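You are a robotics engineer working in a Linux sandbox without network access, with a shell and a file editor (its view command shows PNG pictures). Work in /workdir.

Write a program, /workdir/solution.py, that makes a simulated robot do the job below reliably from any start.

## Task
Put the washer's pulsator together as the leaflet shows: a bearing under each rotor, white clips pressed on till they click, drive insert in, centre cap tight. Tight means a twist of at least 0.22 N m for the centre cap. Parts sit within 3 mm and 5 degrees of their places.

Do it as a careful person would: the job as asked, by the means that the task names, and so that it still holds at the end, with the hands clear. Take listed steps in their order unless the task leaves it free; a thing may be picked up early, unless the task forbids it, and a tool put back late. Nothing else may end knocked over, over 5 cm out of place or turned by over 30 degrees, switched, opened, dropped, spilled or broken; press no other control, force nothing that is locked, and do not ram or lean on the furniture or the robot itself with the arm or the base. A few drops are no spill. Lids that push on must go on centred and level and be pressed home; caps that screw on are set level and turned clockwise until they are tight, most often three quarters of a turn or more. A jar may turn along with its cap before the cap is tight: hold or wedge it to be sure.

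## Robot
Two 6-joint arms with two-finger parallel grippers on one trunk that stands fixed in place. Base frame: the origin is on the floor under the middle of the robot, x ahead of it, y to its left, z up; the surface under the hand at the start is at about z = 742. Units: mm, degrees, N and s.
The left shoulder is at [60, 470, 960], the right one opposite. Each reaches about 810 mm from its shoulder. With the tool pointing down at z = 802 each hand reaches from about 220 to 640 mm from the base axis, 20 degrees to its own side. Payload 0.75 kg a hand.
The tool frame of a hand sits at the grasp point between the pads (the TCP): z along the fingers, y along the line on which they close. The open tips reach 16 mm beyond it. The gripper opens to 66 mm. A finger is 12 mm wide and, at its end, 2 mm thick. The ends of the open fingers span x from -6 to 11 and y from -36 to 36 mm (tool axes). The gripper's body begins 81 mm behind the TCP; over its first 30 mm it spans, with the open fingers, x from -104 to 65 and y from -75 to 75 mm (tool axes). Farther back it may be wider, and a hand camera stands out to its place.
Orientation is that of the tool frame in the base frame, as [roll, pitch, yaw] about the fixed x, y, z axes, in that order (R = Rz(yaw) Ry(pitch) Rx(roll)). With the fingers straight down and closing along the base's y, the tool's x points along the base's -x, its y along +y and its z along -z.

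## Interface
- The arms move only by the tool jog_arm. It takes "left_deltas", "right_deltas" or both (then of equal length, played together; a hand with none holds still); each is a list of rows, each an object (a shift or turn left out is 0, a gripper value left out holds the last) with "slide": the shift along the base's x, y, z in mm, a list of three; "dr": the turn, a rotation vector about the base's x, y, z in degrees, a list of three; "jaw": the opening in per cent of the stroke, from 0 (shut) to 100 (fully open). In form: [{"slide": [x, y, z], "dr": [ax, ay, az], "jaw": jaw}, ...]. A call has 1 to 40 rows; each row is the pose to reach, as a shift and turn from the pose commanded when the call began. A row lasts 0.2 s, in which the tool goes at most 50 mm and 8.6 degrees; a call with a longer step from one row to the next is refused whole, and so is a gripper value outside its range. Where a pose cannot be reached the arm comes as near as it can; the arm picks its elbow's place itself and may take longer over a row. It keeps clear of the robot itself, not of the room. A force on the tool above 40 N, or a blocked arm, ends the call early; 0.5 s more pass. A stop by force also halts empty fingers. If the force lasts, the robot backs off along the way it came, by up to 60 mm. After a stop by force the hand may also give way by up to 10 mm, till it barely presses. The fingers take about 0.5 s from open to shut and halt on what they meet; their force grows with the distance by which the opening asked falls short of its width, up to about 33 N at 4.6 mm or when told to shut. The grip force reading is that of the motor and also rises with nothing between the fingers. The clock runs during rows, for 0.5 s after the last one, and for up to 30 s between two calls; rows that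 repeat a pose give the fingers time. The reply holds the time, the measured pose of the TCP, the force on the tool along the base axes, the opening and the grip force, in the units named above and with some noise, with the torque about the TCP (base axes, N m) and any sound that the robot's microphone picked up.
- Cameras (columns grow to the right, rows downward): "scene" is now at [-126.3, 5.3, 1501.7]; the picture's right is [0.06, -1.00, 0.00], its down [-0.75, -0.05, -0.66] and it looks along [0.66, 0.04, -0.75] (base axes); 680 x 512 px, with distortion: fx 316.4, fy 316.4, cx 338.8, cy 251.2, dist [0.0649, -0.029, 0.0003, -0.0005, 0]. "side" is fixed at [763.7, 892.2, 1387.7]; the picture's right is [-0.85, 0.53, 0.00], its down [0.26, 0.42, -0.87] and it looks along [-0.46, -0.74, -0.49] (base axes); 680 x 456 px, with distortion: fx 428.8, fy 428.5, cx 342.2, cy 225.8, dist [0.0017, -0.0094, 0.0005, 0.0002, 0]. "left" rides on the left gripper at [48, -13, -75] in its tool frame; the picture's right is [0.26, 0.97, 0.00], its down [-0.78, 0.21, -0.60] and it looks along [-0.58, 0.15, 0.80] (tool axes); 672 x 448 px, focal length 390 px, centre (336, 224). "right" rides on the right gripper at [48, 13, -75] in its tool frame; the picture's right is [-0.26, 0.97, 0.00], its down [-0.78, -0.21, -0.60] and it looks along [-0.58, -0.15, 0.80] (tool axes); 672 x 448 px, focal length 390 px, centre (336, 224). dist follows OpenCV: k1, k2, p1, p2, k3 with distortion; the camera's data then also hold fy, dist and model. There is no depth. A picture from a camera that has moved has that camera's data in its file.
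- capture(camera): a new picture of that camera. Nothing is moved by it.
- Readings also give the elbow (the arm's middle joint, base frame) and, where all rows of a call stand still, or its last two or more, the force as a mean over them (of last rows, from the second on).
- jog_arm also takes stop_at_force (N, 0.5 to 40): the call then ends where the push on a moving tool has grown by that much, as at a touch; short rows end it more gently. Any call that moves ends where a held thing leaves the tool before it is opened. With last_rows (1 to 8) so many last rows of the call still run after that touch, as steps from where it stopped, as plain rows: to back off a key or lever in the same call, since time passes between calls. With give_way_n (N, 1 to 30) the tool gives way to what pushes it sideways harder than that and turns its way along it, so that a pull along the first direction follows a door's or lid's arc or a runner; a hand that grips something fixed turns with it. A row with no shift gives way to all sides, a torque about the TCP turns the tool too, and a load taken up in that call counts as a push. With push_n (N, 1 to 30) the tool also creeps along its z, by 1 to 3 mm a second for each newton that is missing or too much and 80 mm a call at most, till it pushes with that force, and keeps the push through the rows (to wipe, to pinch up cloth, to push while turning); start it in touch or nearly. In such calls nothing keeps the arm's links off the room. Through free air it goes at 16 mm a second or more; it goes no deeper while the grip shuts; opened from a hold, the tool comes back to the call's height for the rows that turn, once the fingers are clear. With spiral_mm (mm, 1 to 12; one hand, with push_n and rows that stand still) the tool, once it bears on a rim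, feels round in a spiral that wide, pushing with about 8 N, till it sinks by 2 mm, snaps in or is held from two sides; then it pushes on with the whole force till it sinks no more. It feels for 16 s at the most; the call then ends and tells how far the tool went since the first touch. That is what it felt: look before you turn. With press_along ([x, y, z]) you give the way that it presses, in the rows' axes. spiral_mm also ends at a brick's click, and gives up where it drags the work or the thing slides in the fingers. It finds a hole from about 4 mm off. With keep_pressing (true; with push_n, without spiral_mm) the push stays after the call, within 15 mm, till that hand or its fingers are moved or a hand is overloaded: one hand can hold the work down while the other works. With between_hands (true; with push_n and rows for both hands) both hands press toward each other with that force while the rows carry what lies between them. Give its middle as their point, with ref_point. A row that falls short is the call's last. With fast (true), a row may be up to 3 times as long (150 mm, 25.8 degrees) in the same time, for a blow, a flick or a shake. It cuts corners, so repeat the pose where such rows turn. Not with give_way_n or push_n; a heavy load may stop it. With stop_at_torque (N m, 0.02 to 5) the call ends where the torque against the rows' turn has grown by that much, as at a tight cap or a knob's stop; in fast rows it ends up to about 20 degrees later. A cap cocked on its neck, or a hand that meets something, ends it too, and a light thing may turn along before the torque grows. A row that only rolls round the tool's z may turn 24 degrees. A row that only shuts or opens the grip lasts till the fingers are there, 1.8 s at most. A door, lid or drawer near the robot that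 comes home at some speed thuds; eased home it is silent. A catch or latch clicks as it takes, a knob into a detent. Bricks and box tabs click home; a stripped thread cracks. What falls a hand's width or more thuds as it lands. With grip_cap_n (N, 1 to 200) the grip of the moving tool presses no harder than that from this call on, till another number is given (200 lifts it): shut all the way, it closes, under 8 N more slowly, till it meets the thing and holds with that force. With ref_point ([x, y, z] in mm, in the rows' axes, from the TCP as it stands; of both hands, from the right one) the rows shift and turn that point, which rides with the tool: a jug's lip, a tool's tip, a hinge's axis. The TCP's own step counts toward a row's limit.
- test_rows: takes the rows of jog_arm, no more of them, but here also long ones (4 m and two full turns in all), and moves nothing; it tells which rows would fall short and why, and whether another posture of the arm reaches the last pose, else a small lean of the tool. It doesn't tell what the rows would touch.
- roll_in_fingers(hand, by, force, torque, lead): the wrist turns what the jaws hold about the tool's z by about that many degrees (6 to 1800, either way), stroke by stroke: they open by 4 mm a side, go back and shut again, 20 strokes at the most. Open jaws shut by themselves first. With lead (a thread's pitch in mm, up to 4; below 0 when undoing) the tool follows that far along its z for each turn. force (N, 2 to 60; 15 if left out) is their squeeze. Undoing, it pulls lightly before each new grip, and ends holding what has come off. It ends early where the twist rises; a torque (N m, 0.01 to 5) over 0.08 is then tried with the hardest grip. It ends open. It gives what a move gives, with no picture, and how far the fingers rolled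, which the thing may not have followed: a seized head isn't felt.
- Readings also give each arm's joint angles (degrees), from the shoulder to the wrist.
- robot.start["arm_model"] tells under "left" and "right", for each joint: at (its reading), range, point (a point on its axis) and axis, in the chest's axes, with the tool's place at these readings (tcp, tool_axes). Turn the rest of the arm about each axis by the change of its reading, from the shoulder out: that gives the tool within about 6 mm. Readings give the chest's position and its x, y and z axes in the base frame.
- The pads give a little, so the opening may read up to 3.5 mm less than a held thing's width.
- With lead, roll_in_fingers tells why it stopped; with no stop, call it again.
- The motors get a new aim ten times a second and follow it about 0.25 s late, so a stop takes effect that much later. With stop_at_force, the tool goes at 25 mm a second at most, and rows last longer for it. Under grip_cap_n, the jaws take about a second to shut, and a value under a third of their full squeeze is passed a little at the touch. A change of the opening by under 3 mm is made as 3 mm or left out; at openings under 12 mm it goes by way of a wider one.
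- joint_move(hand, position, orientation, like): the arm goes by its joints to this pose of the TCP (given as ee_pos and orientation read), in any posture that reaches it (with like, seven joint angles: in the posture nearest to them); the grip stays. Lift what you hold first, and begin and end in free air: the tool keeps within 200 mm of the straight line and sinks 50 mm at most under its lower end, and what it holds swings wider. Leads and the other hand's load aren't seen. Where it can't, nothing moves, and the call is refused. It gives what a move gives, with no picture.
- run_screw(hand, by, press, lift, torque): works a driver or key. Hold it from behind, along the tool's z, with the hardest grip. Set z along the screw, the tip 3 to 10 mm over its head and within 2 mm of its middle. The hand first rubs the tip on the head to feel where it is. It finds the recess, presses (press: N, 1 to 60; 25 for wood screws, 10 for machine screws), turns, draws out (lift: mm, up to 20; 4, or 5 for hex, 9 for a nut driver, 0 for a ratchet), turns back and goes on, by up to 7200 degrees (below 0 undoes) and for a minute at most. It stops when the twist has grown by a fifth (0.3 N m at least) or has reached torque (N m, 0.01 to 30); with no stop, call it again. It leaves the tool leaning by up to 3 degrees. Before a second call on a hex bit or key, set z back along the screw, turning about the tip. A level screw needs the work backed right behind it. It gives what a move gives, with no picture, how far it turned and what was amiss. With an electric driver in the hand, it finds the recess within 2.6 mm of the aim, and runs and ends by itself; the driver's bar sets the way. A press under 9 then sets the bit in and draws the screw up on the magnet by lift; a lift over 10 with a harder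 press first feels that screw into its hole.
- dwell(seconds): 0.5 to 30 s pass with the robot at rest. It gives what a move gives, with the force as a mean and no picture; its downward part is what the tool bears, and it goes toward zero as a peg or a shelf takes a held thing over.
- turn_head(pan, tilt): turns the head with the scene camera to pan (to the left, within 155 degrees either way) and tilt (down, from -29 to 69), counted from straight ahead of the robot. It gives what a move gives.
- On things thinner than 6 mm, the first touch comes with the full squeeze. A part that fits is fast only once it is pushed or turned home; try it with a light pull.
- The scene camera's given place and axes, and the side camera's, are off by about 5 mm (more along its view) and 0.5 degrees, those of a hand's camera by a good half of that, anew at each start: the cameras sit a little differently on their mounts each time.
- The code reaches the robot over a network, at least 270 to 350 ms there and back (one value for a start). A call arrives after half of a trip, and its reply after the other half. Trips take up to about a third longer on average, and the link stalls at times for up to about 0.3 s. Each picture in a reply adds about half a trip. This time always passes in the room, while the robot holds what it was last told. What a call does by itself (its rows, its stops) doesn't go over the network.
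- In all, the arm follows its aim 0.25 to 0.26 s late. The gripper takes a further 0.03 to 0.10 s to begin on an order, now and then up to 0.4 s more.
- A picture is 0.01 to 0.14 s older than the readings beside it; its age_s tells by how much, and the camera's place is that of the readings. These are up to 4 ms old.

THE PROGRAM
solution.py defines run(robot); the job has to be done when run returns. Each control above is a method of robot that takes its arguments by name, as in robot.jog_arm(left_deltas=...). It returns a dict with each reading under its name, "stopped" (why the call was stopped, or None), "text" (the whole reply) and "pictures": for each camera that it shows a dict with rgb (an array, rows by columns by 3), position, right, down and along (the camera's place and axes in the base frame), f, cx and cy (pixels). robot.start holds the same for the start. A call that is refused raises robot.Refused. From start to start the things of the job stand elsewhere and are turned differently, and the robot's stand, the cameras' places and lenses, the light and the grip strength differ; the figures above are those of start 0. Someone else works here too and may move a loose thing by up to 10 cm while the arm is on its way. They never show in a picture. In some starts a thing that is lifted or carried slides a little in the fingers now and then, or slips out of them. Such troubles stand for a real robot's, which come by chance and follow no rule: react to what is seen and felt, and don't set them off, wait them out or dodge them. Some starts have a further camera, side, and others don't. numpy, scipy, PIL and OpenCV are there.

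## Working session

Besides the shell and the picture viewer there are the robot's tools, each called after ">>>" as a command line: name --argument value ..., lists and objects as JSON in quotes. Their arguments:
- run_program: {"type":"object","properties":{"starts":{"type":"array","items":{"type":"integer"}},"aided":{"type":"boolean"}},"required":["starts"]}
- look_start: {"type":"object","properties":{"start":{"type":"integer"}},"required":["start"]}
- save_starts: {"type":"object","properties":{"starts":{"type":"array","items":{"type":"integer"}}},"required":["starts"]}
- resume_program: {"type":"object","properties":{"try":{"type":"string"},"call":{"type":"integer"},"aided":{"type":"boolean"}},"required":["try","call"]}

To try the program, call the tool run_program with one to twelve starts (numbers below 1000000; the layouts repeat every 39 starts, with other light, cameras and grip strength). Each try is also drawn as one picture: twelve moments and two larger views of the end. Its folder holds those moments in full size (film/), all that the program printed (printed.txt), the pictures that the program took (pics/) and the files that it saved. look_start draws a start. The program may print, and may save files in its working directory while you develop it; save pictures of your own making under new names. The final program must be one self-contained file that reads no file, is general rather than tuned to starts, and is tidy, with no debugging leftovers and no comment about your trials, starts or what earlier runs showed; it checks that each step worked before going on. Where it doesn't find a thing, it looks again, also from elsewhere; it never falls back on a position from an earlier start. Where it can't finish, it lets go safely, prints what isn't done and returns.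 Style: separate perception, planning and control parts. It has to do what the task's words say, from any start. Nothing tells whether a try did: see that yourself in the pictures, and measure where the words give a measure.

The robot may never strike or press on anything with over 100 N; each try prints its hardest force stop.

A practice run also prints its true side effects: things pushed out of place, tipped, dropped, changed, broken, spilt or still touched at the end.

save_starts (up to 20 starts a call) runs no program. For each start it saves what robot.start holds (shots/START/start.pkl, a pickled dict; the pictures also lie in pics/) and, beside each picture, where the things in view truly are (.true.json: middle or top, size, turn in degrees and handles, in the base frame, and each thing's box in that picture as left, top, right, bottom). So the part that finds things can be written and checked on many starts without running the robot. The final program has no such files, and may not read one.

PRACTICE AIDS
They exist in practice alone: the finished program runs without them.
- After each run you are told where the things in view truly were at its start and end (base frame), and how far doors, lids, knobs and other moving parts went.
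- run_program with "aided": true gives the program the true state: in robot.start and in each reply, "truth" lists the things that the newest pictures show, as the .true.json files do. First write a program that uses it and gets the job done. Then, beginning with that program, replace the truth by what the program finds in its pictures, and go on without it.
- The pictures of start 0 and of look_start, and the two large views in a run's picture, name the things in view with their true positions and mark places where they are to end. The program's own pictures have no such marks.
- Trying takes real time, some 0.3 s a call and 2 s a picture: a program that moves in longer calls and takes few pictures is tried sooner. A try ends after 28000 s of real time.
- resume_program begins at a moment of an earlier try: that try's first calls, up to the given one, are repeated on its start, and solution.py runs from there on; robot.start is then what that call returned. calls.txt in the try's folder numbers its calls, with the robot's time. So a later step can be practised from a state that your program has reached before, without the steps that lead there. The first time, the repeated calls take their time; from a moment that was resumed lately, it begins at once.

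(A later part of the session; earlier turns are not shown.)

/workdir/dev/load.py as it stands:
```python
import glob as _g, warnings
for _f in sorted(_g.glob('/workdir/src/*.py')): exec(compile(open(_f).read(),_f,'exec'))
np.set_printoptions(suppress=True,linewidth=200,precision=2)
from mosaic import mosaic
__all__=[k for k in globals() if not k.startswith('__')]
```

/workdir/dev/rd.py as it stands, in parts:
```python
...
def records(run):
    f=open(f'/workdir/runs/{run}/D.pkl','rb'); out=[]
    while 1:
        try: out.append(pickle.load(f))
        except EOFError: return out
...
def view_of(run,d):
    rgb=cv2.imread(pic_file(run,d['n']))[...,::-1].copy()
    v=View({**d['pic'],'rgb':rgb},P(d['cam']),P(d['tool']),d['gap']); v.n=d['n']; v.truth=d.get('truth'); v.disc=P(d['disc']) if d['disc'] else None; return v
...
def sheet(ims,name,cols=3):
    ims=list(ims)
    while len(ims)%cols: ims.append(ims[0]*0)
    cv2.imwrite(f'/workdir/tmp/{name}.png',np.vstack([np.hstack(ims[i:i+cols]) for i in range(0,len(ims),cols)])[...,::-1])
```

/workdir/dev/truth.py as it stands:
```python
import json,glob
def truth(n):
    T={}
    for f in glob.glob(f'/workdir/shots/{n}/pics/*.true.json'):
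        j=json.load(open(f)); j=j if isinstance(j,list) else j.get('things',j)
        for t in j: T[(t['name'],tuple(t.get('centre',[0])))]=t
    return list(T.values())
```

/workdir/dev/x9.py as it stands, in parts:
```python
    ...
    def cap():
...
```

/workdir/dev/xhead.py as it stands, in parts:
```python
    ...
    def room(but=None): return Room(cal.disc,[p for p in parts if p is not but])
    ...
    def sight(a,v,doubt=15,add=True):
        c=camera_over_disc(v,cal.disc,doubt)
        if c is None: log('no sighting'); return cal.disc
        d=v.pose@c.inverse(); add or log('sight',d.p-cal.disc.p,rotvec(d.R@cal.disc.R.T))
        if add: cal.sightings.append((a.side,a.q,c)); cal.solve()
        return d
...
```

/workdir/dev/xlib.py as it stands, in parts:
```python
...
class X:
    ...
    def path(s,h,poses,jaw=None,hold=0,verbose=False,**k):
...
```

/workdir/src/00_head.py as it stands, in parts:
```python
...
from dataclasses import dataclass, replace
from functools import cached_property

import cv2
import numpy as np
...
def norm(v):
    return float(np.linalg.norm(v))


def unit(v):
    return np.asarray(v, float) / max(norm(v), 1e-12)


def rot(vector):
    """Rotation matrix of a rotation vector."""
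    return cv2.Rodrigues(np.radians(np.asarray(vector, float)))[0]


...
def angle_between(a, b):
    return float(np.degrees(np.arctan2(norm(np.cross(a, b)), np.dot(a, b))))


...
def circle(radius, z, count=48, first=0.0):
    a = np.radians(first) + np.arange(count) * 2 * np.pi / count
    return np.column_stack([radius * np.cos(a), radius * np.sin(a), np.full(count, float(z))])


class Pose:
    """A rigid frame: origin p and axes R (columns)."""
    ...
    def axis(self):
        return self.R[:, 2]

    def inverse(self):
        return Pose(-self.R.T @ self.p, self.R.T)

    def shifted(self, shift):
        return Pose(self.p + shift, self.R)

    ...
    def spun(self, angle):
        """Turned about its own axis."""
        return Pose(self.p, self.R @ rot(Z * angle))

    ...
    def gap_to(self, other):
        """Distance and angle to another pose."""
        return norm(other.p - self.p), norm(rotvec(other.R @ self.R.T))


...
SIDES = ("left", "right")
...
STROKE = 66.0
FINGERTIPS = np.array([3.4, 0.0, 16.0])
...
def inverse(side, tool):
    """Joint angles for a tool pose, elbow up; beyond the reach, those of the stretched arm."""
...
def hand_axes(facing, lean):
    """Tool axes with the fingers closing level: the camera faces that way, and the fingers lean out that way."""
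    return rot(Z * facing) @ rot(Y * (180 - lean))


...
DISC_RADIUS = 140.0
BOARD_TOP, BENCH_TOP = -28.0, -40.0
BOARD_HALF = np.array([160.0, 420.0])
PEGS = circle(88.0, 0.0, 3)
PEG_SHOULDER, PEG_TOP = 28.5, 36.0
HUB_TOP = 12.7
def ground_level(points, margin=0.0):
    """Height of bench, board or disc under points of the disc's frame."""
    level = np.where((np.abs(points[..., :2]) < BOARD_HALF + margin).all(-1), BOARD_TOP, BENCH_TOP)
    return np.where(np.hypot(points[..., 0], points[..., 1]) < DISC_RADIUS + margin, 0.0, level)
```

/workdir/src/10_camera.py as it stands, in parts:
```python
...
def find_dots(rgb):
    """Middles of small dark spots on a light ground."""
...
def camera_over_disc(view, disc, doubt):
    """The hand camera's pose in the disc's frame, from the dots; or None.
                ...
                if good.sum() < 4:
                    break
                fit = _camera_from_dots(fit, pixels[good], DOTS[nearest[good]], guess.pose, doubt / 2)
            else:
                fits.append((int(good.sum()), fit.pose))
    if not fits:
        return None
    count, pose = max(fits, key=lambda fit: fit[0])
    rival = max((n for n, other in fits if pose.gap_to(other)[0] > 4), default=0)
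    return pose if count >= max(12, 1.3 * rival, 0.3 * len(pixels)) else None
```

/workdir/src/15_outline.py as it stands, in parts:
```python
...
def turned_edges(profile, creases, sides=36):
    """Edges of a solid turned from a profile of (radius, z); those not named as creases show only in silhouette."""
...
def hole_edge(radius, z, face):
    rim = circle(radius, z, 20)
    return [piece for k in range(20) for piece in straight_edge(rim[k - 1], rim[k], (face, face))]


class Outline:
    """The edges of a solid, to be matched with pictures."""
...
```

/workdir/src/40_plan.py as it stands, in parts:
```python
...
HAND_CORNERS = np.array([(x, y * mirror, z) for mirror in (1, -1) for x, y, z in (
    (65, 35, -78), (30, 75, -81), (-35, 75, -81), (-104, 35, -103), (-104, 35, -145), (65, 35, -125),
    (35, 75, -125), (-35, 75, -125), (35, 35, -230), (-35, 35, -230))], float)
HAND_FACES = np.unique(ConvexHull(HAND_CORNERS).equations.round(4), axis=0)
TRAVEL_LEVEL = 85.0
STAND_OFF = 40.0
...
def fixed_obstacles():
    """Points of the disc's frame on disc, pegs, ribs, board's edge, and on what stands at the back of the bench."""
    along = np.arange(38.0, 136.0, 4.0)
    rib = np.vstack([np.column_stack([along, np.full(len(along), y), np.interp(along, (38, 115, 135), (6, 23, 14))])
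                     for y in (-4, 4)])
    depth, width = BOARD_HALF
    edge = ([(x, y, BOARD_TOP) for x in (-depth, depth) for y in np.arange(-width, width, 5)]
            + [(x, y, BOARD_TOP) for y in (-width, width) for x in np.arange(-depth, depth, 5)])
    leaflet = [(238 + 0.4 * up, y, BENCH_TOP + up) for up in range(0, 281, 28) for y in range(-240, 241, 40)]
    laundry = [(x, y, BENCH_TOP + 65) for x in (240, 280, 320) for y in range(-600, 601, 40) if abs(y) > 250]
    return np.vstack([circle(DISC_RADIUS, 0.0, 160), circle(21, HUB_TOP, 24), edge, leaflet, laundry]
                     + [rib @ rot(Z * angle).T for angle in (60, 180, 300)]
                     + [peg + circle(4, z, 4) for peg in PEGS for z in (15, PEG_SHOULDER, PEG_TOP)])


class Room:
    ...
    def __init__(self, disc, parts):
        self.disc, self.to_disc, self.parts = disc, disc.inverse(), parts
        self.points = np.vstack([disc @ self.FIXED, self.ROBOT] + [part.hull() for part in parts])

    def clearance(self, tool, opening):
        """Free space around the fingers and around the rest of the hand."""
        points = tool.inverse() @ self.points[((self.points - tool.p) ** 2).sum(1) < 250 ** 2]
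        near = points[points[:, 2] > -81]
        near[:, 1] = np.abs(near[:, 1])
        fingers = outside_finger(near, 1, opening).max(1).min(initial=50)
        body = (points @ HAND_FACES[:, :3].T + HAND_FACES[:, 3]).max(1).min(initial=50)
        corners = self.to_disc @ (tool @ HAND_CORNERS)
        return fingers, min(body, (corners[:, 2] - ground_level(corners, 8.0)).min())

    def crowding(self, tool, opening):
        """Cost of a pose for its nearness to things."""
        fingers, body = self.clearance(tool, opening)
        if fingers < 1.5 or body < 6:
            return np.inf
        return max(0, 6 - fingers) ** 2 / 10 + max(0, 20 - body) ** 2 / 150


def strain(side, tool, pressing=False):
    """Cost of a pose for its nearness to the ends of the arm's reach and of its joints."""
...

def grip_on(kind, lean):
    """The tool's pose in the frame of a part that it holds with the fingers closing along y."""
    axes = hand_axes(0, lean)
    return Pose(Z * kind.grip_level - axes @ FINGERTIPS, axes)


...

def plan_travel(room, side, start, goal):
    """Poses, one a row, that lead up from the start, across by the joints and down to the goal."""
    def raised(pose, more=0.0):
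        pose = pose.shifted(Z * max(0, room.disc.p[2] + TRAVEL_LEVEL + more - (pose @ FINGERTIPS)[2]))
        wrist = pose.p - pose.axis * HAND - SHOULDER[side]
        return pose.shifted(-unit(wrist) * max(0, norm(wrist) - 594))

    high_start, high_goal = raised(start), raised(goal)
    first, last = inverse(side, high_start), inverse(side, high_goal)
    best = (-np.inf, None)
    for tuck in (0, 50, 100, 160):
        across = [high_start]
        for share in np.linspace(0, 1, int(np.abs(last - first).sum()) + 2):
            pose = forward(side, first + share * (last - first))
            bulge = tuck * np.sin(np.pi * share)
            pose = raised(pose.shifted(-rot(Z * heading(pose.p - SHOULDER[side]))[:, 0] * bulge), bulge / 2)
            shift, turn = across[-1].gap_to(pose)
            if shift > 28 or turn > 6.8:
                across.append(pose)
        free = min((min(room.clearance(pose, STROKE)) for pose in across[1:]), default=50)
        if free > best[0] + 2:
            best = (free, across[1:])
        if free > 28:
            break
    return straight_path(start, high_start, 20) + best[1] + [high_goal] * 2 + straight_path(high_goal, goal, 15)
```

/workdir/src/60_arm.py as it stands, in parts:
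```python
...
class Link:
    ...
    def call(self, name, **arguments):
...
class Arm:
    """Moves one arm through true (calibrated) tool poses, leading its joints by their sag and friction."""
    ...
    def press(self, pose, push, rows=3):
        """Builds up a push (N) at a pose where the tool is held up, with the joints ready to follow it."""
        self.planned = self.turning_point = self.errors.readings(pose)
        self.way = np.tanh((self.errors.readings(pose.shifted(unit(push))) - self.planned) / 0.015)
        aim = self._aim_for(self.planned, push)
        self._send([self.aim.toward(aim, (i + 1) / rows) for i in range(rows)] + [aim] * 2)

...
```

```bash
cd /workdir
cat > dev/brief.sh <<'E'
tr -s ' ' | sed -E 's/\.0([],])/\1/g; s/([0-9])\.([] ])/\1\2/g; s/(\.[0-9])[0-9]/\1/g; s/\[ /[/g; s/ \]/]/g' | cut -c1-${1:-170}
E
tail -n +151 runs/016_start29/log.txt | sh dev/brief.sh; echo; grep -v "sight\|down 3[47]" runs/016_start11/log.txt | sed 's/inhand.*(\[/ih ([/' | sh dev/brief.sh 130 | awk '/=====/{printf "\n"} {$1=""; printf "%s;",$0}'
```

```text
 283 press 6 [0.0 0.1 31.7] F [9 -1 9]
 284 press 6 [-0.3 0.3 31.0] F [5 -0 8]
 285 press 9 [-0.7 0.3 31.0] F [4 0 10]
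 286 press 12 [-0.8 0.2 30.9] F [11 -1 13]
 287 press 15 [-1.3 0.1 30.6] F [15 -1 13]
 288 press 18 [-1.7 0.1 30.2] F [20 -1 16]
 289 press 21 [-3.2 -0.3 29.0] F [22 -1 18]
 290 press 21 [-3.3 -0.3 28.9] F [19 -1 17]
 291 press 24 [-3.4 -0.4 28.6] F [27 -2 22]
 292 !! ['stopped in row 2 (right hand): the force on the tool passed its limit at 40 N (the readings are from after the stop); the commanded pose is now the measured one
 292 TROUBLE the right arm stopped: stopped in row 2 (right hand): the force on the tool passed its limit at 40 N (the readings are from after the stop); the commanded po
 294 no plan clip 1

 [465.5 60.0 776.2] [-0.1 -0.0 0.0 -1.7 0.6 1.5 0.1 -0.2 -4.3 0.7 1.1 -0.4 0.3 0.0]; [474.2 68.6 776.2] [1.1 0.2 -0.0 -2.1 -1.6 2 -0.2 -0.0 -4.7 0.2 4.2 -0.0 -0.3 0.0]; true disc [473 66 778];
 ===== bearing left 0.0 lean -10; ih ([449, 281, 782], -86, 0, [778, 786]); ih ([424, 139, 832], -26, 0, [828, 836]); peg 1 q [-39.9 40.7 69.8 -5.1 76.7 -42.7]; down 31 [0 -0.6 31.6] F [-0 -0 2]; down 28 [0.5 -0.5 29.6] F [1 -0 2]; down 25 [0.6 -0.4 29.6] F [0 0 9]; released ([424, 139, 810], -26, 0, [806, 814]); 25.0; press 3 [0.5 0.2 29.4] F [-3 -1 5]; press 6 [0.4 0.4 28.7] F [3 -1 10]; press 9 [0.3 0.4 28.5] F [1 -1 10]; press 12 [0.1 0.3 27.8] F [1 -0 14]; press 15 [0.4 0.3 25.8] F [4 -1 15]; press 15 [0.3 0.5 23.9] F [3 -0 15]; press 15 [0.1 0.4 21.7] F [2 -1 15]; press 15 [0.2 0.2 19] F [5 -1 15]; press 15 [-0.1 0.1 15.9] F [2 0 14]; press 15 [-1.1 0.2 10.4] F [4 -2 12]; press 15 [-0.4 -0.1 8.3] F [2 -1 15]; press 15 [-0.2 -0.3 6.3] F [1 -2 15]; press 15 [0.3 -0.5 5.6] F [1 -1 17]; press 18 [0.4 -0.5 5.4] F [1 -1 23]; press 21 [0.2 -0.5 5.4] F [0 -1 23]; press 24 [0.5 -0.4 5.2] F [1 -0 32]; press 27 [0.5 -0.4 5.1] F [-0 -1 32]; press 30 [0.5 -0.4 5.1] F [-0 0 33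]; ih ([424, 139, 805], -27, 16, [796, 814]); left ([424, 139, 805], -27, 16, [796, 813]);
 ===== bearing left 0.0 lean -15; ih ([538, 285, 784], -87, 0, [780, 788]); ih ([434, -11, 832], 23, 0, [828, 836]); peg 2 q [-54.6 47.9 57.1 7.0 60.0 158.8]; down 31 [-0.2 -0.0 30.6] F [-1 0 2]; down 28 [0.2 -0.0 29.3] F [-1 0 3]; down 25 [1.1 -0.1 29.3] F [-0 -0 6]; press 3 [0.9 -0.3 27.8] F [3 -0 6]; press 3 [0.9 -0.3 27.8] F [5 -0 5]; press 6 [0.7 -0.7 26.8] F [9 -1 11]; press 9 [-0.6 -0.8 26.0] F [3 -0 10]; press 12 [-0.7 -0.8 25.2] F [7 -0 12]; !! ['stopped in row 5 (left hand): the held thing left the tool; the commanded pose is now the measured one']; TROUBLE the left arm stopped: stopped in row 5 (left hand): the held thing left the tool; the commanded pose is now the measu;
 ===== bearing left 0.1 lean -25; ih ([358, 275, 783], -85, 0, [779, 787]); ih ([561, 72, 833], 74, 0, [828, 837]); peg 0 q [-36.4 48.6 58.5 -9 49.1 -155.8]; down 31 [-0.2 -0.6 29.9] F [1 0 2]; down 28 [-0.7 -0.3 28.6] F [1 -0 2]; down 25 [-0.4 -0.2 28.5] F [-4 -0 4]; press 3 [-0.2 -0.0 27.6] F [1 -0 7]; press 6 [-0.4 -0.1 27.5] F [3 -1 8]; press 9 [-0.9 0.0 26.9] F [6 -0 12]; press 12 [-1.1 0.0 26.8] F [12 -0 13]; press 15 [-3.2 0.5 24.4] F [14 0 13]; press 15 [-3.2 0.5 24.3] F [11 0 14]; !! ['stopped in row 5 (left hand): the held thing left the tool; the commanded pose is now the measured one']; TROUBLE the left arm stopped: stopped in row 5 (left hand): the held thing left the tool; the commanded pose is now the measu;
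 ===== rotor left 0.0 lean -15; ih ([481, 442, 787], -91, 0, [776, 798]); ih ([434, -10, 838], 114, 0, [827, 850]); peg 2 q [-54.5 47.1 56.3 6.7 61.6 158.8]; down 31 [1.0 -0.4 32.8] F [3 0 5]; down 28 [1.8 0.1 31.8] F [5 0 11]; released ([435, -13, 819], 114, 0, [808, 830]); 21.1; press 3 [-0.5 -0.0 29.7] F [1 -0 6]; press 6 [-0.5 -0.0 29.5] F [1 -1 10]; press 9 [-1.6 0 29.0] F [7 -1 12]; press 12 [-3.3 -0.2 27.4] F [1 -1 15]; press 12 [-3.3 -0.2 27.4] F [1 -0 15]; press 15 [-3.4 -0.3 27.3] F [3 -1 17]; press 18 [-4.7 -0.7 25.5] F [10 -1 18]; press 18 [-4.8 -0.8 25.4] F [9 -1 21]; press 21 [-5.0 -1.0 25.2] F [10 -1 20]; press 24 [-5.2 -1.1 24.5] F [13 -2 27]; press 27 [-5.5 -1.2 24.4] F [8 -1 24]; press 30 [-6.6 -1.9 24.2] F [10 -2 26]; ih ([431, -9, 816], 111, 11, [798, 834]); left ([431, -10, 816], 111, 9, [799, 833]);
 ===== rotor left 0.0 lean -10; ih ([385, 386, 786], -100, 0, [775, 798]); ih ([425, 140, 839], 14, 0, [828, 850]); peg 1 q [-38.2 34.8 78.4 -8.8 67.9 -79.2]; down 31 [0.5 -0.0 34.6] F [-1 1 8]; down 28 [1.4 -0.0 32.3] F [-0 1 8]; press 3 [0.1 -0.4 32.4] F [-4 -0 6]; press 6 [0.1 -0.4 32.3] F [-1 0 9]; press 9 [0.1 -0.4 32.3] F [0 0 12]; press 12 [-0.4 -0.4 31.2] F [-1 0 14]; press 12 [-0.4 -0.4 31.1] F [0 0 15]; press 15 [-0.9 -0.4 28.6] F [-1 -0 15]; press 15 [-1.1 -0.3 27.6] F [2 -0 17]; press 18 [-0.9 -0.4 24.0] F [6 -1 17]; press 18 [-1.0 -0.8 21.1] F [4 -0 18]; press 18 [-0.8 -0.5 18.4] F [4 -0 17]; press 18 [-0.8 -0.8 16.0] F [5 0 18]; press 18 [-0.9 -0.8 12.8] F [5 0 17]; press 18 [-0.6 -0.7 9.8] F [6 0 17]; press 18 [-0.7 -0.5 8.0] F [3 0 18]; press 18 [-0.8 -0.5 6.5] F [6 1 19]; press 18 [-0.8 -0.5 5.9] F [3 1 19]; ih ([424, 141, 795], 14, 2, [783, 808]); left ([424, 141, 795], 14, 2, [783, 808]);
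 ===== rotor left 0.1 lean -25; ih ([591, 385, 790], 54, 0, [778, 801]); ih ([560, 73, 838], 93, 0, [827, 849]); peg 0 q [-36.1 47.4 58.9 -9.8 50.1 -154.9]; down 31 [2.9 0.0 36.9] F [0 0 6]; down 28 [3.7 0.0 36.5] F [2 1 13]; press 3 [0.9 0.1 35.4] F [5 1 5]; press 3 [0.9 0.0 35.4] F [3 1 5]; press 6 [-1.8 0.2 33.8] F [-1 0 9]; press 6 [-1.9 0.2 33.8] F [1 0 9]; press 9 [-1.8 0.3 33.7] F [8 1 14]; press 12 [-2.8 0.4 32.8] F [7 1 15]; press 15 [-6.4 1.4 29.3] F [2 1 16]; press 15 [-6.2 1.7 29.0] F [5 2 21]; press 18 [-6.9 1.8 28.6] F [4 2 21]; press 21 [-7.6 1.9 27.7] F [4 1 24]; press 24 [-7.6 2.0 27.5] F [7 1 28]; press 27 [-7.7 2.1 27.2] F [17 3 33]; press 30 [-8.2 1.9 27.2] F [15 2 31]; ih ([557, 76, 819], 94, 21, [795, 842]); left ([557, 76, 819], 94, 20, [796, 842]);
 ===== clip right 0.0 lean -15; ih ([555, -180, 783], 83, 1, [776, 790]); ih ([433, -11, 836], -178, 1, [829, 843]); peg 2 q [47.2 44.7 62.2 10.0 60.4 149.4]; press 3 [-2.3 -2.4 46.4] F [0 -1 10]; press 3 [-2.6 -2.6 46.3] F [-6 -1 11]; press 6 [-3.0 -2.7 44.8] F [4 -2 13]; press 6 [-3.3 -2.8 44.1] F [5 -2 14]; press 9 [-4.1 -3.0 41.1] F [7 -2 16]; press 9 [-4.0 -3.2 40.4] F [6 -2 17]; press 12 [-4.2 -3.6 38.6] F [3 -1 17]; press 12 [-4.2 -3.6 37.4] F [6 -2 19]; press 12 [-4.1 -3.5 36.3] F [3 -2 18]; press 12 [-4.0 -3.7 35.5] F [3 -2 18]; press 15 [-4.1 -3.6 34.1] F [5 -2 19]; press 15 [-4.2 -3.6 33.7] F [3 -2 21]; press 18 [-4.8 -3.6 32.7] F [9 -3 22]; press 18 [-4.9 -3.6 32.4] F [5 -2 23]; press 21 [-6.5 -3.8 30.2] F [4 -2 24]; press 21 [-6.7 -3.7 29.8] F [8 -2 28]; press 24 [-6.8 -3.5 29.8] F [4 -2 28]; press 27 [-7.4 -3.4 29.3] F [8 -2 30]; press 30 [-8.1 -3.2 28.5] F [11 -2 34]; ih ([430, -19, 819], 178, 12, [810, 828]); left ([430, -20, 819], 178, 13, [810, 828]);
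 ===== clip right 4.3 lean 50; ih ([566, -93, 784], -9, 0, [778, 791]); ih ([560, 71, 839], -36, 1, [832, 846]); peg 0 q [44.6 58.8 48.0 16.3 24.6 -20.2]; press 3 [-1.1 -5.8 50.9] F [9 -3 12]; press 3 [-1.6 -6.0 50.6] F [9 -3 13]; press 6 [-2.7 -6.4 49.9] F [7 -3 16]; press 9 [-3.9 -6.9 48.9] F [0 -3 19]; press 12 [-5.7 -7.5 47.4] F [3 -4 23]; press 12 [-5.7 -7.6 47.3] F [-1 -4 23]; press 15 [-6.6 -7.5 46.4] F [-3 -3 29]; press 18 [-7.2 -7.6 45.9] F [5 -3 29]; press 21 [-8.1 -7.5 45.1] F [-0 -3 36]; press 24 [-8.5 -7.5 45.1] F [5 -3 33]; !! ['stopped in row 5 (right hand): the force on the tool passed its limit at 46 N (the readings are from after the stop); th; TROUBLE the right arm stopped: stopped in row 5 (right hand): the force on the tool passed its limit at 46 N (the readings ar;
 ===== clip left 1.7 lean -30; ih ([315, -152, 745], 59, 0, [738, 751]); ih ([431, -20, 819], 178, 13, [810, 828]); peg 1 q [-32.1 24.4 103.2 -38.2 39.8 -97.9]; down 31 [1.6 0.1 31.1] F [-2 -1 2]; down 28 [2.8 0.1 29.3] F [-0 -0 2]; ih ([555, 54, 786], 32, 90, [774, 798]); left ([555, 54, 786], 32, 90, [774, 798]);
```

```bash
cd /workdir && grep -h '!!' runs/016_start*/log.txt | cut -c100-400; cd dev; python - <<'E'
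from rd import *
R=records('016_start11'); print([(d['n'],d['gap']) for d in R if d['tag']=='look' and 40<d['n']<100])
ims=[]
for run,n in (('016_start29',227),('014_start4',267)):
    d=[d for d in records(run) if d['tag']=='look' and d['n']==n][0]; v=view_of(run,d); px=find_dots(v.rgb); print(len(px),[camera_over_disc(v,v.disc,k) is not None for k in (4,6,10,15,30)])
    im=v.rgb.copy()
    for p in px: cv2.circle(im,tuple(p.round().astype(int).tolist()),9,(255,0,0),1)
    ims.append(im)
sheet(ims,'a',2)
E
```

```text
he measured one']
he measured one']
ings are from after the stop); the commanded pose is now the measured one']
he measured one']
he measured one']
ings are from after the stop); the commanded pose is now the measured one']
ings are from after the stop); the commanded pose is now the measured one']
[(43, 25.0), (45, 25.0), (57, 35.0), (77, 21.9), (81, 35.0), (83, 66.0), (88, 40.0), (91, 25.0), (94, 25.0)]
71 [True, True, False, False, False]
89 [True, True, False, False, False]
```

View /workdir/tmp/a.png

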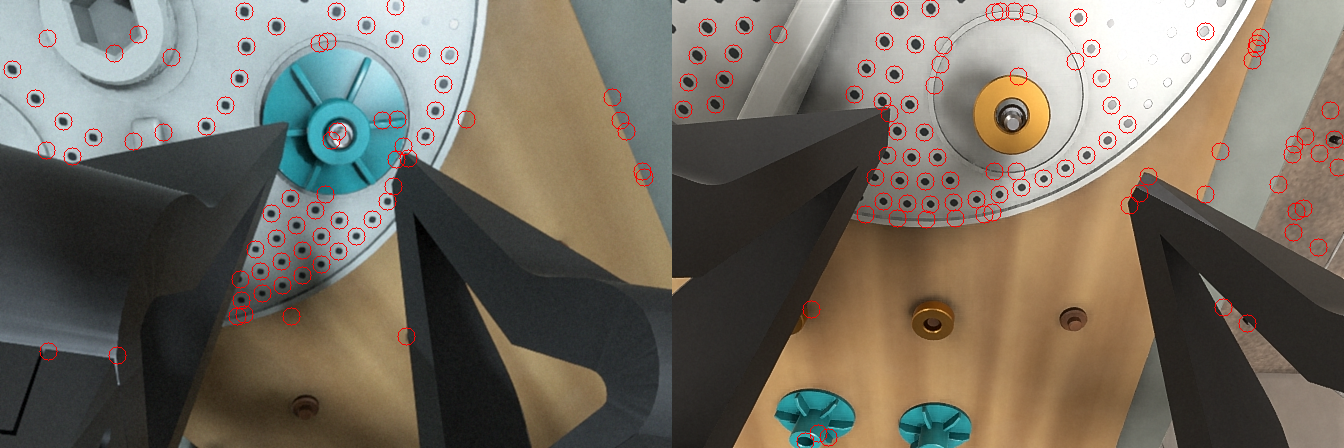

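```bash
cd /workdir
cat > src/25_parts.py <<'E'


# ---- The parts -----------------------------------------------------------------------

@dataclass(frozen=True, eq=False)
class Kind:
    """A kind of part. Its frame lies in its middle, with z up as it is fitted."""

    name: str
    radius: float
    height: float
    grip_width: float
    grip_level: float       # where along z the fingertips take it
    press_opening: float    # at which the fingertips bear on its top
    outline: Outline
    two_way: bool = False   # both ends are alike
    six_sided: bool = False

    @cached_property
    def hull(self):
        """Points on its rims."""
        return np.vstack([circle(self.radius, -self.height / 2, 24), circle(self.radius, -3.0, 24),
                          circle(self.grip_width / 2, self.height / 2, 24)])


INSERT = Kind("drive insert", 11.0, 28.0, 19.0, 7.0, 11.0, Outline(
    turned_edges([(9.6, -14), (11, -12.4), (11, 12.4), (9.6, 14)], (0, 1, 2, 3), sides=6)
    + hole_edge(5.1, 14, Z) + hole_edge(5.1, -14, -Z)), two_way=True, six_sided=True)
CAP = Kind("centre cap", 27.0, 31.0, 54.0, 0.0, 20.0, Outline(
    turned_edges([(27, -15.5), (27, 11.2), (26.1, 14.5)], (0, 1, 2))))
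BEARING = Kind("bearing", 13.0, 8.0, 26.0, -1.0, 15.5, Outline(
    turned_edges([(12.2, -4), (13, -3.2), (13, 3.2), (12.2, 4)], (0, 3)) + hole_edge(6.3, 4, Z) + hole_edge(5.5, 3.2, Z)
    + hole_edge(6.3, -4, -Z) + hole_edge(5.5, -3.2, -Z)), two_way=True)
ROTOR = Kind("rotor", 28.0, 22.0, 22.0, 3.0, 13.0, Outline(
    turned_edges([(28, -11), (28, -8.8)], ()) + turned_edges([(11, -3), (11, 10.5)], (1,))[36:]
    + hole_edge(5.55, 10.5, Z) + hole_edge(5.7, -11, -Z)))
CLIP = Kind("clip", 10.0, 13.0, 20.0, -1.5, 5.0, Outline(
    turned_edges([(10, -6.5), (10, 5.5), (9.75, 6.4)], (0, 2)) + hole_edge(3.5, -6.5, -Z)))
UPSIDE_DOWN = Pose(R=rot(Y * 180))


@dataclass(eq=False)
class Part:
    kind: Kind
    pose: Pose


@dataclass(frozen=True, eq=False)
class Seat:
    """A part's place on the disc. Its levels are those of the part's foot."""

    name: str
    kind: Kind
    place: np.ndarray
    mouth: float        # where it has to be centred
    entered: float      # below this it has found its way in
    home: float

    def pose(self, level):
        return Pose(self.place + Z * (level + self.kind.height / 2))


PEG_NAMES = ("far", "left", "right")
SEATS = [Seat("drive insert", INSERT, np.zeros(3), HUB_TOP, 10.0, -1.5),
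         Seat("centre cap", CAP, np.zeros(3), HUB_TOP, 9.7, 0.0),
         *(Seat(f"{name} {kind.name}", kind, peg, *levels)
           for kind, *levels in ((BEARING, PEG_SHOULDER, 32.5, -1.5), (ROTOR, PEG_SHOULDER, 26.0, 6.5),
                                 (CLIP, PEG_TOP, 34.5, 29.5))
           for name, peg in zip(PEG_NAMES, PEGS))]
E
python - <<'E'
s=open('src/00_head.py').read()
s=s.replace("PEG_SHOULDER, PEG_TOP = 28.5, 36.0","PEG_SHOULDER, PEG_TOP = 30.0, 36.0")
s=s.replace("PEGS = circle(88.0, 0.0, 3)","BOARD_PINS = np.array([(x, 215.0, BOARD_TOP) for x in (-100.0, -10.0, 80.0)])\nPEGS = circle(88.0, 0.0, 3)")
open('src/00_head.py','w').write(s)
s=open('src/10_camera.py').read()
s=s.replace("""    rival = max((n for n, other in fits if pose.gap_to(other)[0] > 4), default=0)
    return pose if count >= max(12, 1.3 * rival, 0.3 * len(pixels)) else None""","""    rival = max((n for n, other in fits if pose.gap_to(other)[0] > 4), default=0)
    lead = 1.0 if pose.gap_to(guess.pose)[0] < 5 else 1.3
    return pose if count >= max(12, lead * rival, 0.3 * len(pixels)) else None""")
open('src/10_camera.py','w').write(s)

s=open('src/40_plan.py').read()
s=s.replace("""                     + [peg + circle(4, z, 4) for peg in PEGS for z in (15, PEG_SHOULDER, PEG_TOP)])""","""                     + [peg + circle(4, z, 4) for peg in PEGS for z in (15, PEG_SHOULDER, PEG_TOP)]
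                     + [pin + circle(4, 12, 4) for pin in BOARD_PINS])""")
s=s.replace("[part.hull() for part in parts]","[part.pose @ part.kind.hull for part in parts]")
s=s.replace("""        corners = self.to_disc @ (tool @ HAND_CORNERS)
        return fingers, min(body, (corners[:, 2] - ground_level(corners, 8.0)).min())""","""        corners = self.to_disc @ (tool @ HAND_CORNERS)
        tips = self.to_disc @ (tool @ (FINGERTIPS + TIP_CORNERS * (5, opening / 2 + 2, 0)))
        return (min(fingers, 2 * (tips[:, 2] - ground_level(tips)).min()),
                min(body, (corners[:, 2] - ground_level(corners, 8.0)).min()))""")
s=s.replace("TRAVEL_LEVEL = 85.0","TIP_CORNERS = np.array([(x, y, 0.0) for x in (-1, 1) for y in (-1, 1)])\nTRAVEL_LEVEL = 80.0")
a=s.index("def grip_on("); b=s.index("def plan_travel(")
s=s[:a]+'''@dataclass(frozen=True)
class Grip:
    """A way to hold a part: the fingers lean from its axis, and come from its top or from below."""

    side: str
    kind: Kind
    lean: int
    from_below: bool = False
    on_corners: bool = False

    @property
    def width(self):
        wide = self.on_corners or (self.from_below and not self.kind.six_sided)
        return 2 * self.kind.radius if wide else self.kind.grip_width

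    @property
    def cost(self):
        return ((self.lean + 12) / 35) ** 2 + 2 * self.on_corners

    @cached_property
    def tool(self):
        """The tool's pose in the part's frame, with the fingers closing along its y."""
        axes = hand_axes(0, self.lean)
        tool = Pose(Z * self.kind.grip_level - axes @ FINGERTIPS, axes)
        return UPSIDE_DOWN @ tool if self.from_below else tool


@dataclass
class Stance:
    """A part's pose, and the spin about its axis from which a grip takes it there."""

    cost: float
    pose: Pose = None
    spin: float = 0.0


LEANS = range(-45, 56, 5)
NOWHERE = Stance(np.inf)
REGRIP_COST = 6.0


def cheapest(options, default=None):
    return min(options, key=lambda option: option.cost, default=default)


def stances(room, kind, poses, spare):
    """For each grip that can hold a part at one of these poses, with the fingers that much wider, the best stance."""
    best = {}
    for pose, side, lean, from_below in product(poses, SIDES, LEANS, (False, True)):
        tilt = angle_between(pose.axis, -Z if from_below else Z)
        if tilt - abs(lean) > 60:
            continue
        grip = Grip(side, kind, lean, from_below)
        for spin in range(0, 360, 30 if kind.six_sided or tilt > 80 else 15):
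            tool = pose.spun(spin) @ grip.tool
            cost = strain(side, tool) if tool.axis[2] < -0.5 else np.inf
            if cost < np.inf:
                key = replace(grip, on_corners=kind.six_sided and spin % 60 > 0)
                cost += 12 * tool.R[2, 1] ** 2 + strain(side, tool.shifted(Z * 50)) / 4
                if cost < best.get(key, NOWHERE).cost:
                    cost += room.crowding(tool, min(STROKE, key.width + spare))
                    best[key] = cheapest([best.get(key, NOWHERE), Stance(cost, pose, spin)])
    return {grip: stance for grip, stance in best.items() if stance.cost < np.inf}


def free_spots(room, kind, tilt):
    """Poses on the board, well away from other things, in which a part can be set down at that tilt."""
    lowest = (kind.hull @ rot(Y * tilt).T)[:, 2].min()
    others = [(room.disc.p, DISC_RADIUS - 15)] + [(pin, 12.0) for pin in room.disc @ BOARD_PINS]
    others += [(part.pose.p, part.kind.radius + 5) for part in room.parts]
    front = kind.radius + (30 if tilt else 10) - BOARD_HALF[0]
    spots = [room.disc @ np.array([x, y * mirror, BOARD_TOP - lowest]) for mirror in (1, -1) for x, y in (
        (front, 95), (front, 135), (-70, 168), (front, 280), (-50, 265), (-50, 350), (30, 175), (30, 290))]
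    return [Pose(spot, rot(Z * yaw) @ rot(Y * tilt)) for spot in spots for yaw in range(0, 360, 30 if tilt else 360)
            if all(norm((spot - middle)[:2]) > kind.radius + radius + 20 for middle, radius in others)]


@dataclass
class Transfer:
    """One pick and place; cost counts those that have to follow it as well."""

    cost: float
    part: Part
    grip: Grip
    start: Stance
    end: Stance
    final: bool


def plan_transfer(room, part, goal, regrips):
    """The first transfer of the best way to a goal with up to that many regrips, by either arm; or None.

    Between two transfers the part rests on the board: upright, or on its side if it has to be turned over.
    """
    kind = part.kind
    finals = stances(room, kind, [goal, goal @ UPSIDE_DOWN] if kind.two_way else [goal], 9)
    ends = dict(finals)
    if regrips:
        spots = free_spots(room, kind, 0)
        if part.pose.axis[2] < -0.1:
            spots += free_spots(room, kind, 90)
        rests = [stances(room, kind, [spot], 14) for spot in spots]
        for _ in range(regrips):
            onward = [min((stance.cost + grip.cost + ends.get(grip, NOWHERE).cost for grip, stance in rest.items()),
                          default=np.inf) for rest in rests]
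            for rest, more in zip(rests, onward):
                for grip, stance in rest.items():
                    ends[grip] = cheapest([ends.get(grip, NOWHERE), replace(stance, cost=stance.cost + REGRIP_COST + more)])
    best = cheapest(Transfer(start.cost + grip.cost + ends[grip].cost, part, grip, start, ends[grip],
                             ends[grip] is finals.get(grip))
                    for grip, start in stances(room, kind, [part.pose], 12).items() if grip in ends)
    return best if best and best.cost < np.inf else None


def plan_press(room, kind, top, bottom):
    """The arm, and its tool's pose relative to the point it bears on, to press a part's top down between two points."""
    best = (np.inf, None)
    for side, facing, lean in product(SIDES, range(0, 360, 15), range(-48, 49, 8)):
        axes = hand_axes(facing, lean)
        tool = Pose(-axes @ (FINGERTIPS + X * 4.2 * np.sign(lean)), axes)
        cost = (lean / 25) ** 2 + (lean > 0) / 2 + sum(strain(side, tool.shifted(end), True) for end in (top, bottom))
        if cost < best[0]:
            cost += strain(side, tool.shifted(top + Z * 40)) / 4 + room.crowding(tool.shifted(bottom), kind.press_opening + 8)
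            best = min(best, (cost, (side, tool)), key=lambda option: option[0])
    return best[1]


def plan_strokes(room, cap):
    """The grip, and the spins from first to last, of the longest clockwise stroke on the cap; or None."""
    best = (0.0, None)
    for side, lean in product(SIDES, LEANS):
        grip, stroke, last_roll = Grip(side, CAP, lean), [], 0.0
        for spin in range(720, 0, -5):
            tool = cap.spun(spin) @ grip.tool
            cost = strain(side, tool) + strain(side, tool.shifted(Z * 40)) / 4
            roll = inverse(side, tool)[5]
            free = cost < 1.2 and abs(roll - last_roll) < 30 and cost + room.crowding(tool, STROKE) < 2.5
            stroke, last_roll = stroke[-36:] + [spin] if free else [], roll
            merit = min(len(stroke), 25) + len(stroke) / 3 - abs(lean + 5) / 6
            if len(stroke) > 4 and merit > best[0]:
                best = (merit, (grip, stroke))
    return best[1]


def plan_view(room, side, point, distance, sight, slant, near):
    """The cost and the pose of the tool to see a point along a line that is slanted from a direction of sight.

    near is a set of joint angles to stay close to.
    """
    mirror = 1 if side == "right" else -1
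    eye, along = np.array([48, 13 * mirror, -75]), unit([-0.5, -0.14 * mirror, 0.85])
    best = (np.inf, None)
    for facing, lean, farther in product(range(0, 360, 15), range(-65, 41, 10), (0, 60, 140)):
        axes = hand_axes(facing, lean)
        tool = Pose(point - axes @ (eye + along * (distance + farther)), axes)
        cost = ((angle_between(axes @ along, sight) - slant) / 15) ** 2 + farther / 40
        if cost < best[0] and (tool @ FINGERTIPS)[2] > max(room.disc.p[2] + 20, point[2] + 30):
            cost += strain(side, tool) / 2
            if cost < best[0]:
                cost += norm(inverse(side, tool) - near) / 250
                if cost < best[0] and min(room.clearance(tool, STROKE)) > 20:
                    best = (cost, tool)
    return best


'''+s[b:]
open('src/40_plan.py','w').write(s)
s=open('src/00_head.py').read()
s=s.replace("from functools import cached_property\n","from functools import cached_property\nfrom itertools import product\n")
open('src/00_head.py','w').write(s)
E
cat dev/t_plan.py; python - <<'E'
import sys; sys.path.insert(0,'dev')
from truth import truth
for n in (0,2,15): print([t for t in truth(n) if t.get('tilt') and 'shirt' not in t['name'] and 'leaf' not in t['name']][:3])
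E
```

```text
from load import *
from truth import truth
import time
NAMES={'rotor bearing':BEARING,'small rotor':ROTOR,'rotor clip':CLIP,'drive insert':INSERT,'centre cap':CAP}
for n in (4,11,29,32,34,25):
    T=truth(n); b=[t for t in T if t['name']=='pulsator parts board'][0]; td=Pose(b['centre'][:2]+[b['foot_top_z'][0]+40],rot(Z*(b['yaw']+90)))
    parts=[Part(NAMES[t['name']],Pose(t['centre'],rot(Z*(t['yaw']+30)))) for t in T if t['name'] in NAMES and not t.get('tilt')]
    for kind,seat in ((INSERT,(0,0,12)),(CAP,(0,0,20)),(BEARING,PEGS[1]+Z*4),(ROTOR,PEGS[1]+Z*19),(CLIP,PEGS[1]+Z*37)):
        part=min((p for p in parts if p.kind is kind),key=lambda p:abs(p.pose.p[0]-450)); t0=time.time()
        print(n,kind.name,[tr and (round(tr.cost,1),round(np.degrees(np.arcsin(-tr.grip.R[2,0])))) for tr in (plan_transfer(Room(td,[p for p in parts if p is not part]),s,kind,part.pose,td@Pose(seat),pressing=kind is CLIP) for s in SIDES)],round(time.time()-t0,2))
[{'name': 'small rotor', 'centre': [662.0, 139.0, 764.0], 'size': [56.0, 56.0, 22.0], 'yaw': 144.0, 'tilt': 24, 'foot_top_z': [739.0, 789.0], 'box': [284, 322, 330, 353]}, {'name': 'drive insert', 'centre': [317.0, -441.0, 752.0], 'size': [19.0, 22.0, 28.0], 'yaw': -175.0, 'tilt': 90, 'foot_top_z': [742.0, 761.0]}, {'name': 'rotor clip', 'centre': [206.0, -291.0, 749.0], 'size': [20.0, 20.0, 13.0], 'yaw': -27.0, 'tilt': 180, 'foot_top_z': [742.0, 755.0]}]
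[{'name': 'small rotor', 'centre': [326.0, 344.0, 749.0], 'size': [56.0, 56.0, 22.0], 'yaw': -134.0, 'tilt': 18, 'foot_top_z': [726.0, 771.0], 'box': [615, 72, 672, 146]}, {'name': 'small rotor', 'centre': [322.0, 226.0, 750.0], 'size': [56.0, 56.0, 22.0], 'yaw': 76.0, 'tilt': 20, 'foot_top_z': [728.0, 772.0], 'box': [484, 20, 559, 103]}, {'name': 'rotor clip', 'centre': [268.0, -222.0, 736.0], 'size': [20.0, 20.0, 13.0], 'yaw': -90.0, 'tilt': 180, 'foot_top_z': [730.0, 743.0]}]
[{'name': 'small rotor', 'centre': [382.0, 228.0, 766.0], 'size': [56.0, 56.0, 22.0], 'yaw': 101.0, 'tilt': 16, 'foot_top_z': [746.0, 786.0]}, {'name': 'rotor clip', 'centre': [349.0, -238.0, 760.0], 'size': [20.0, 20.0, 13.0], 'yaw': 120.0, 'tilt': 46, 'foot_top_z': [745.0, 774.0]}]
```

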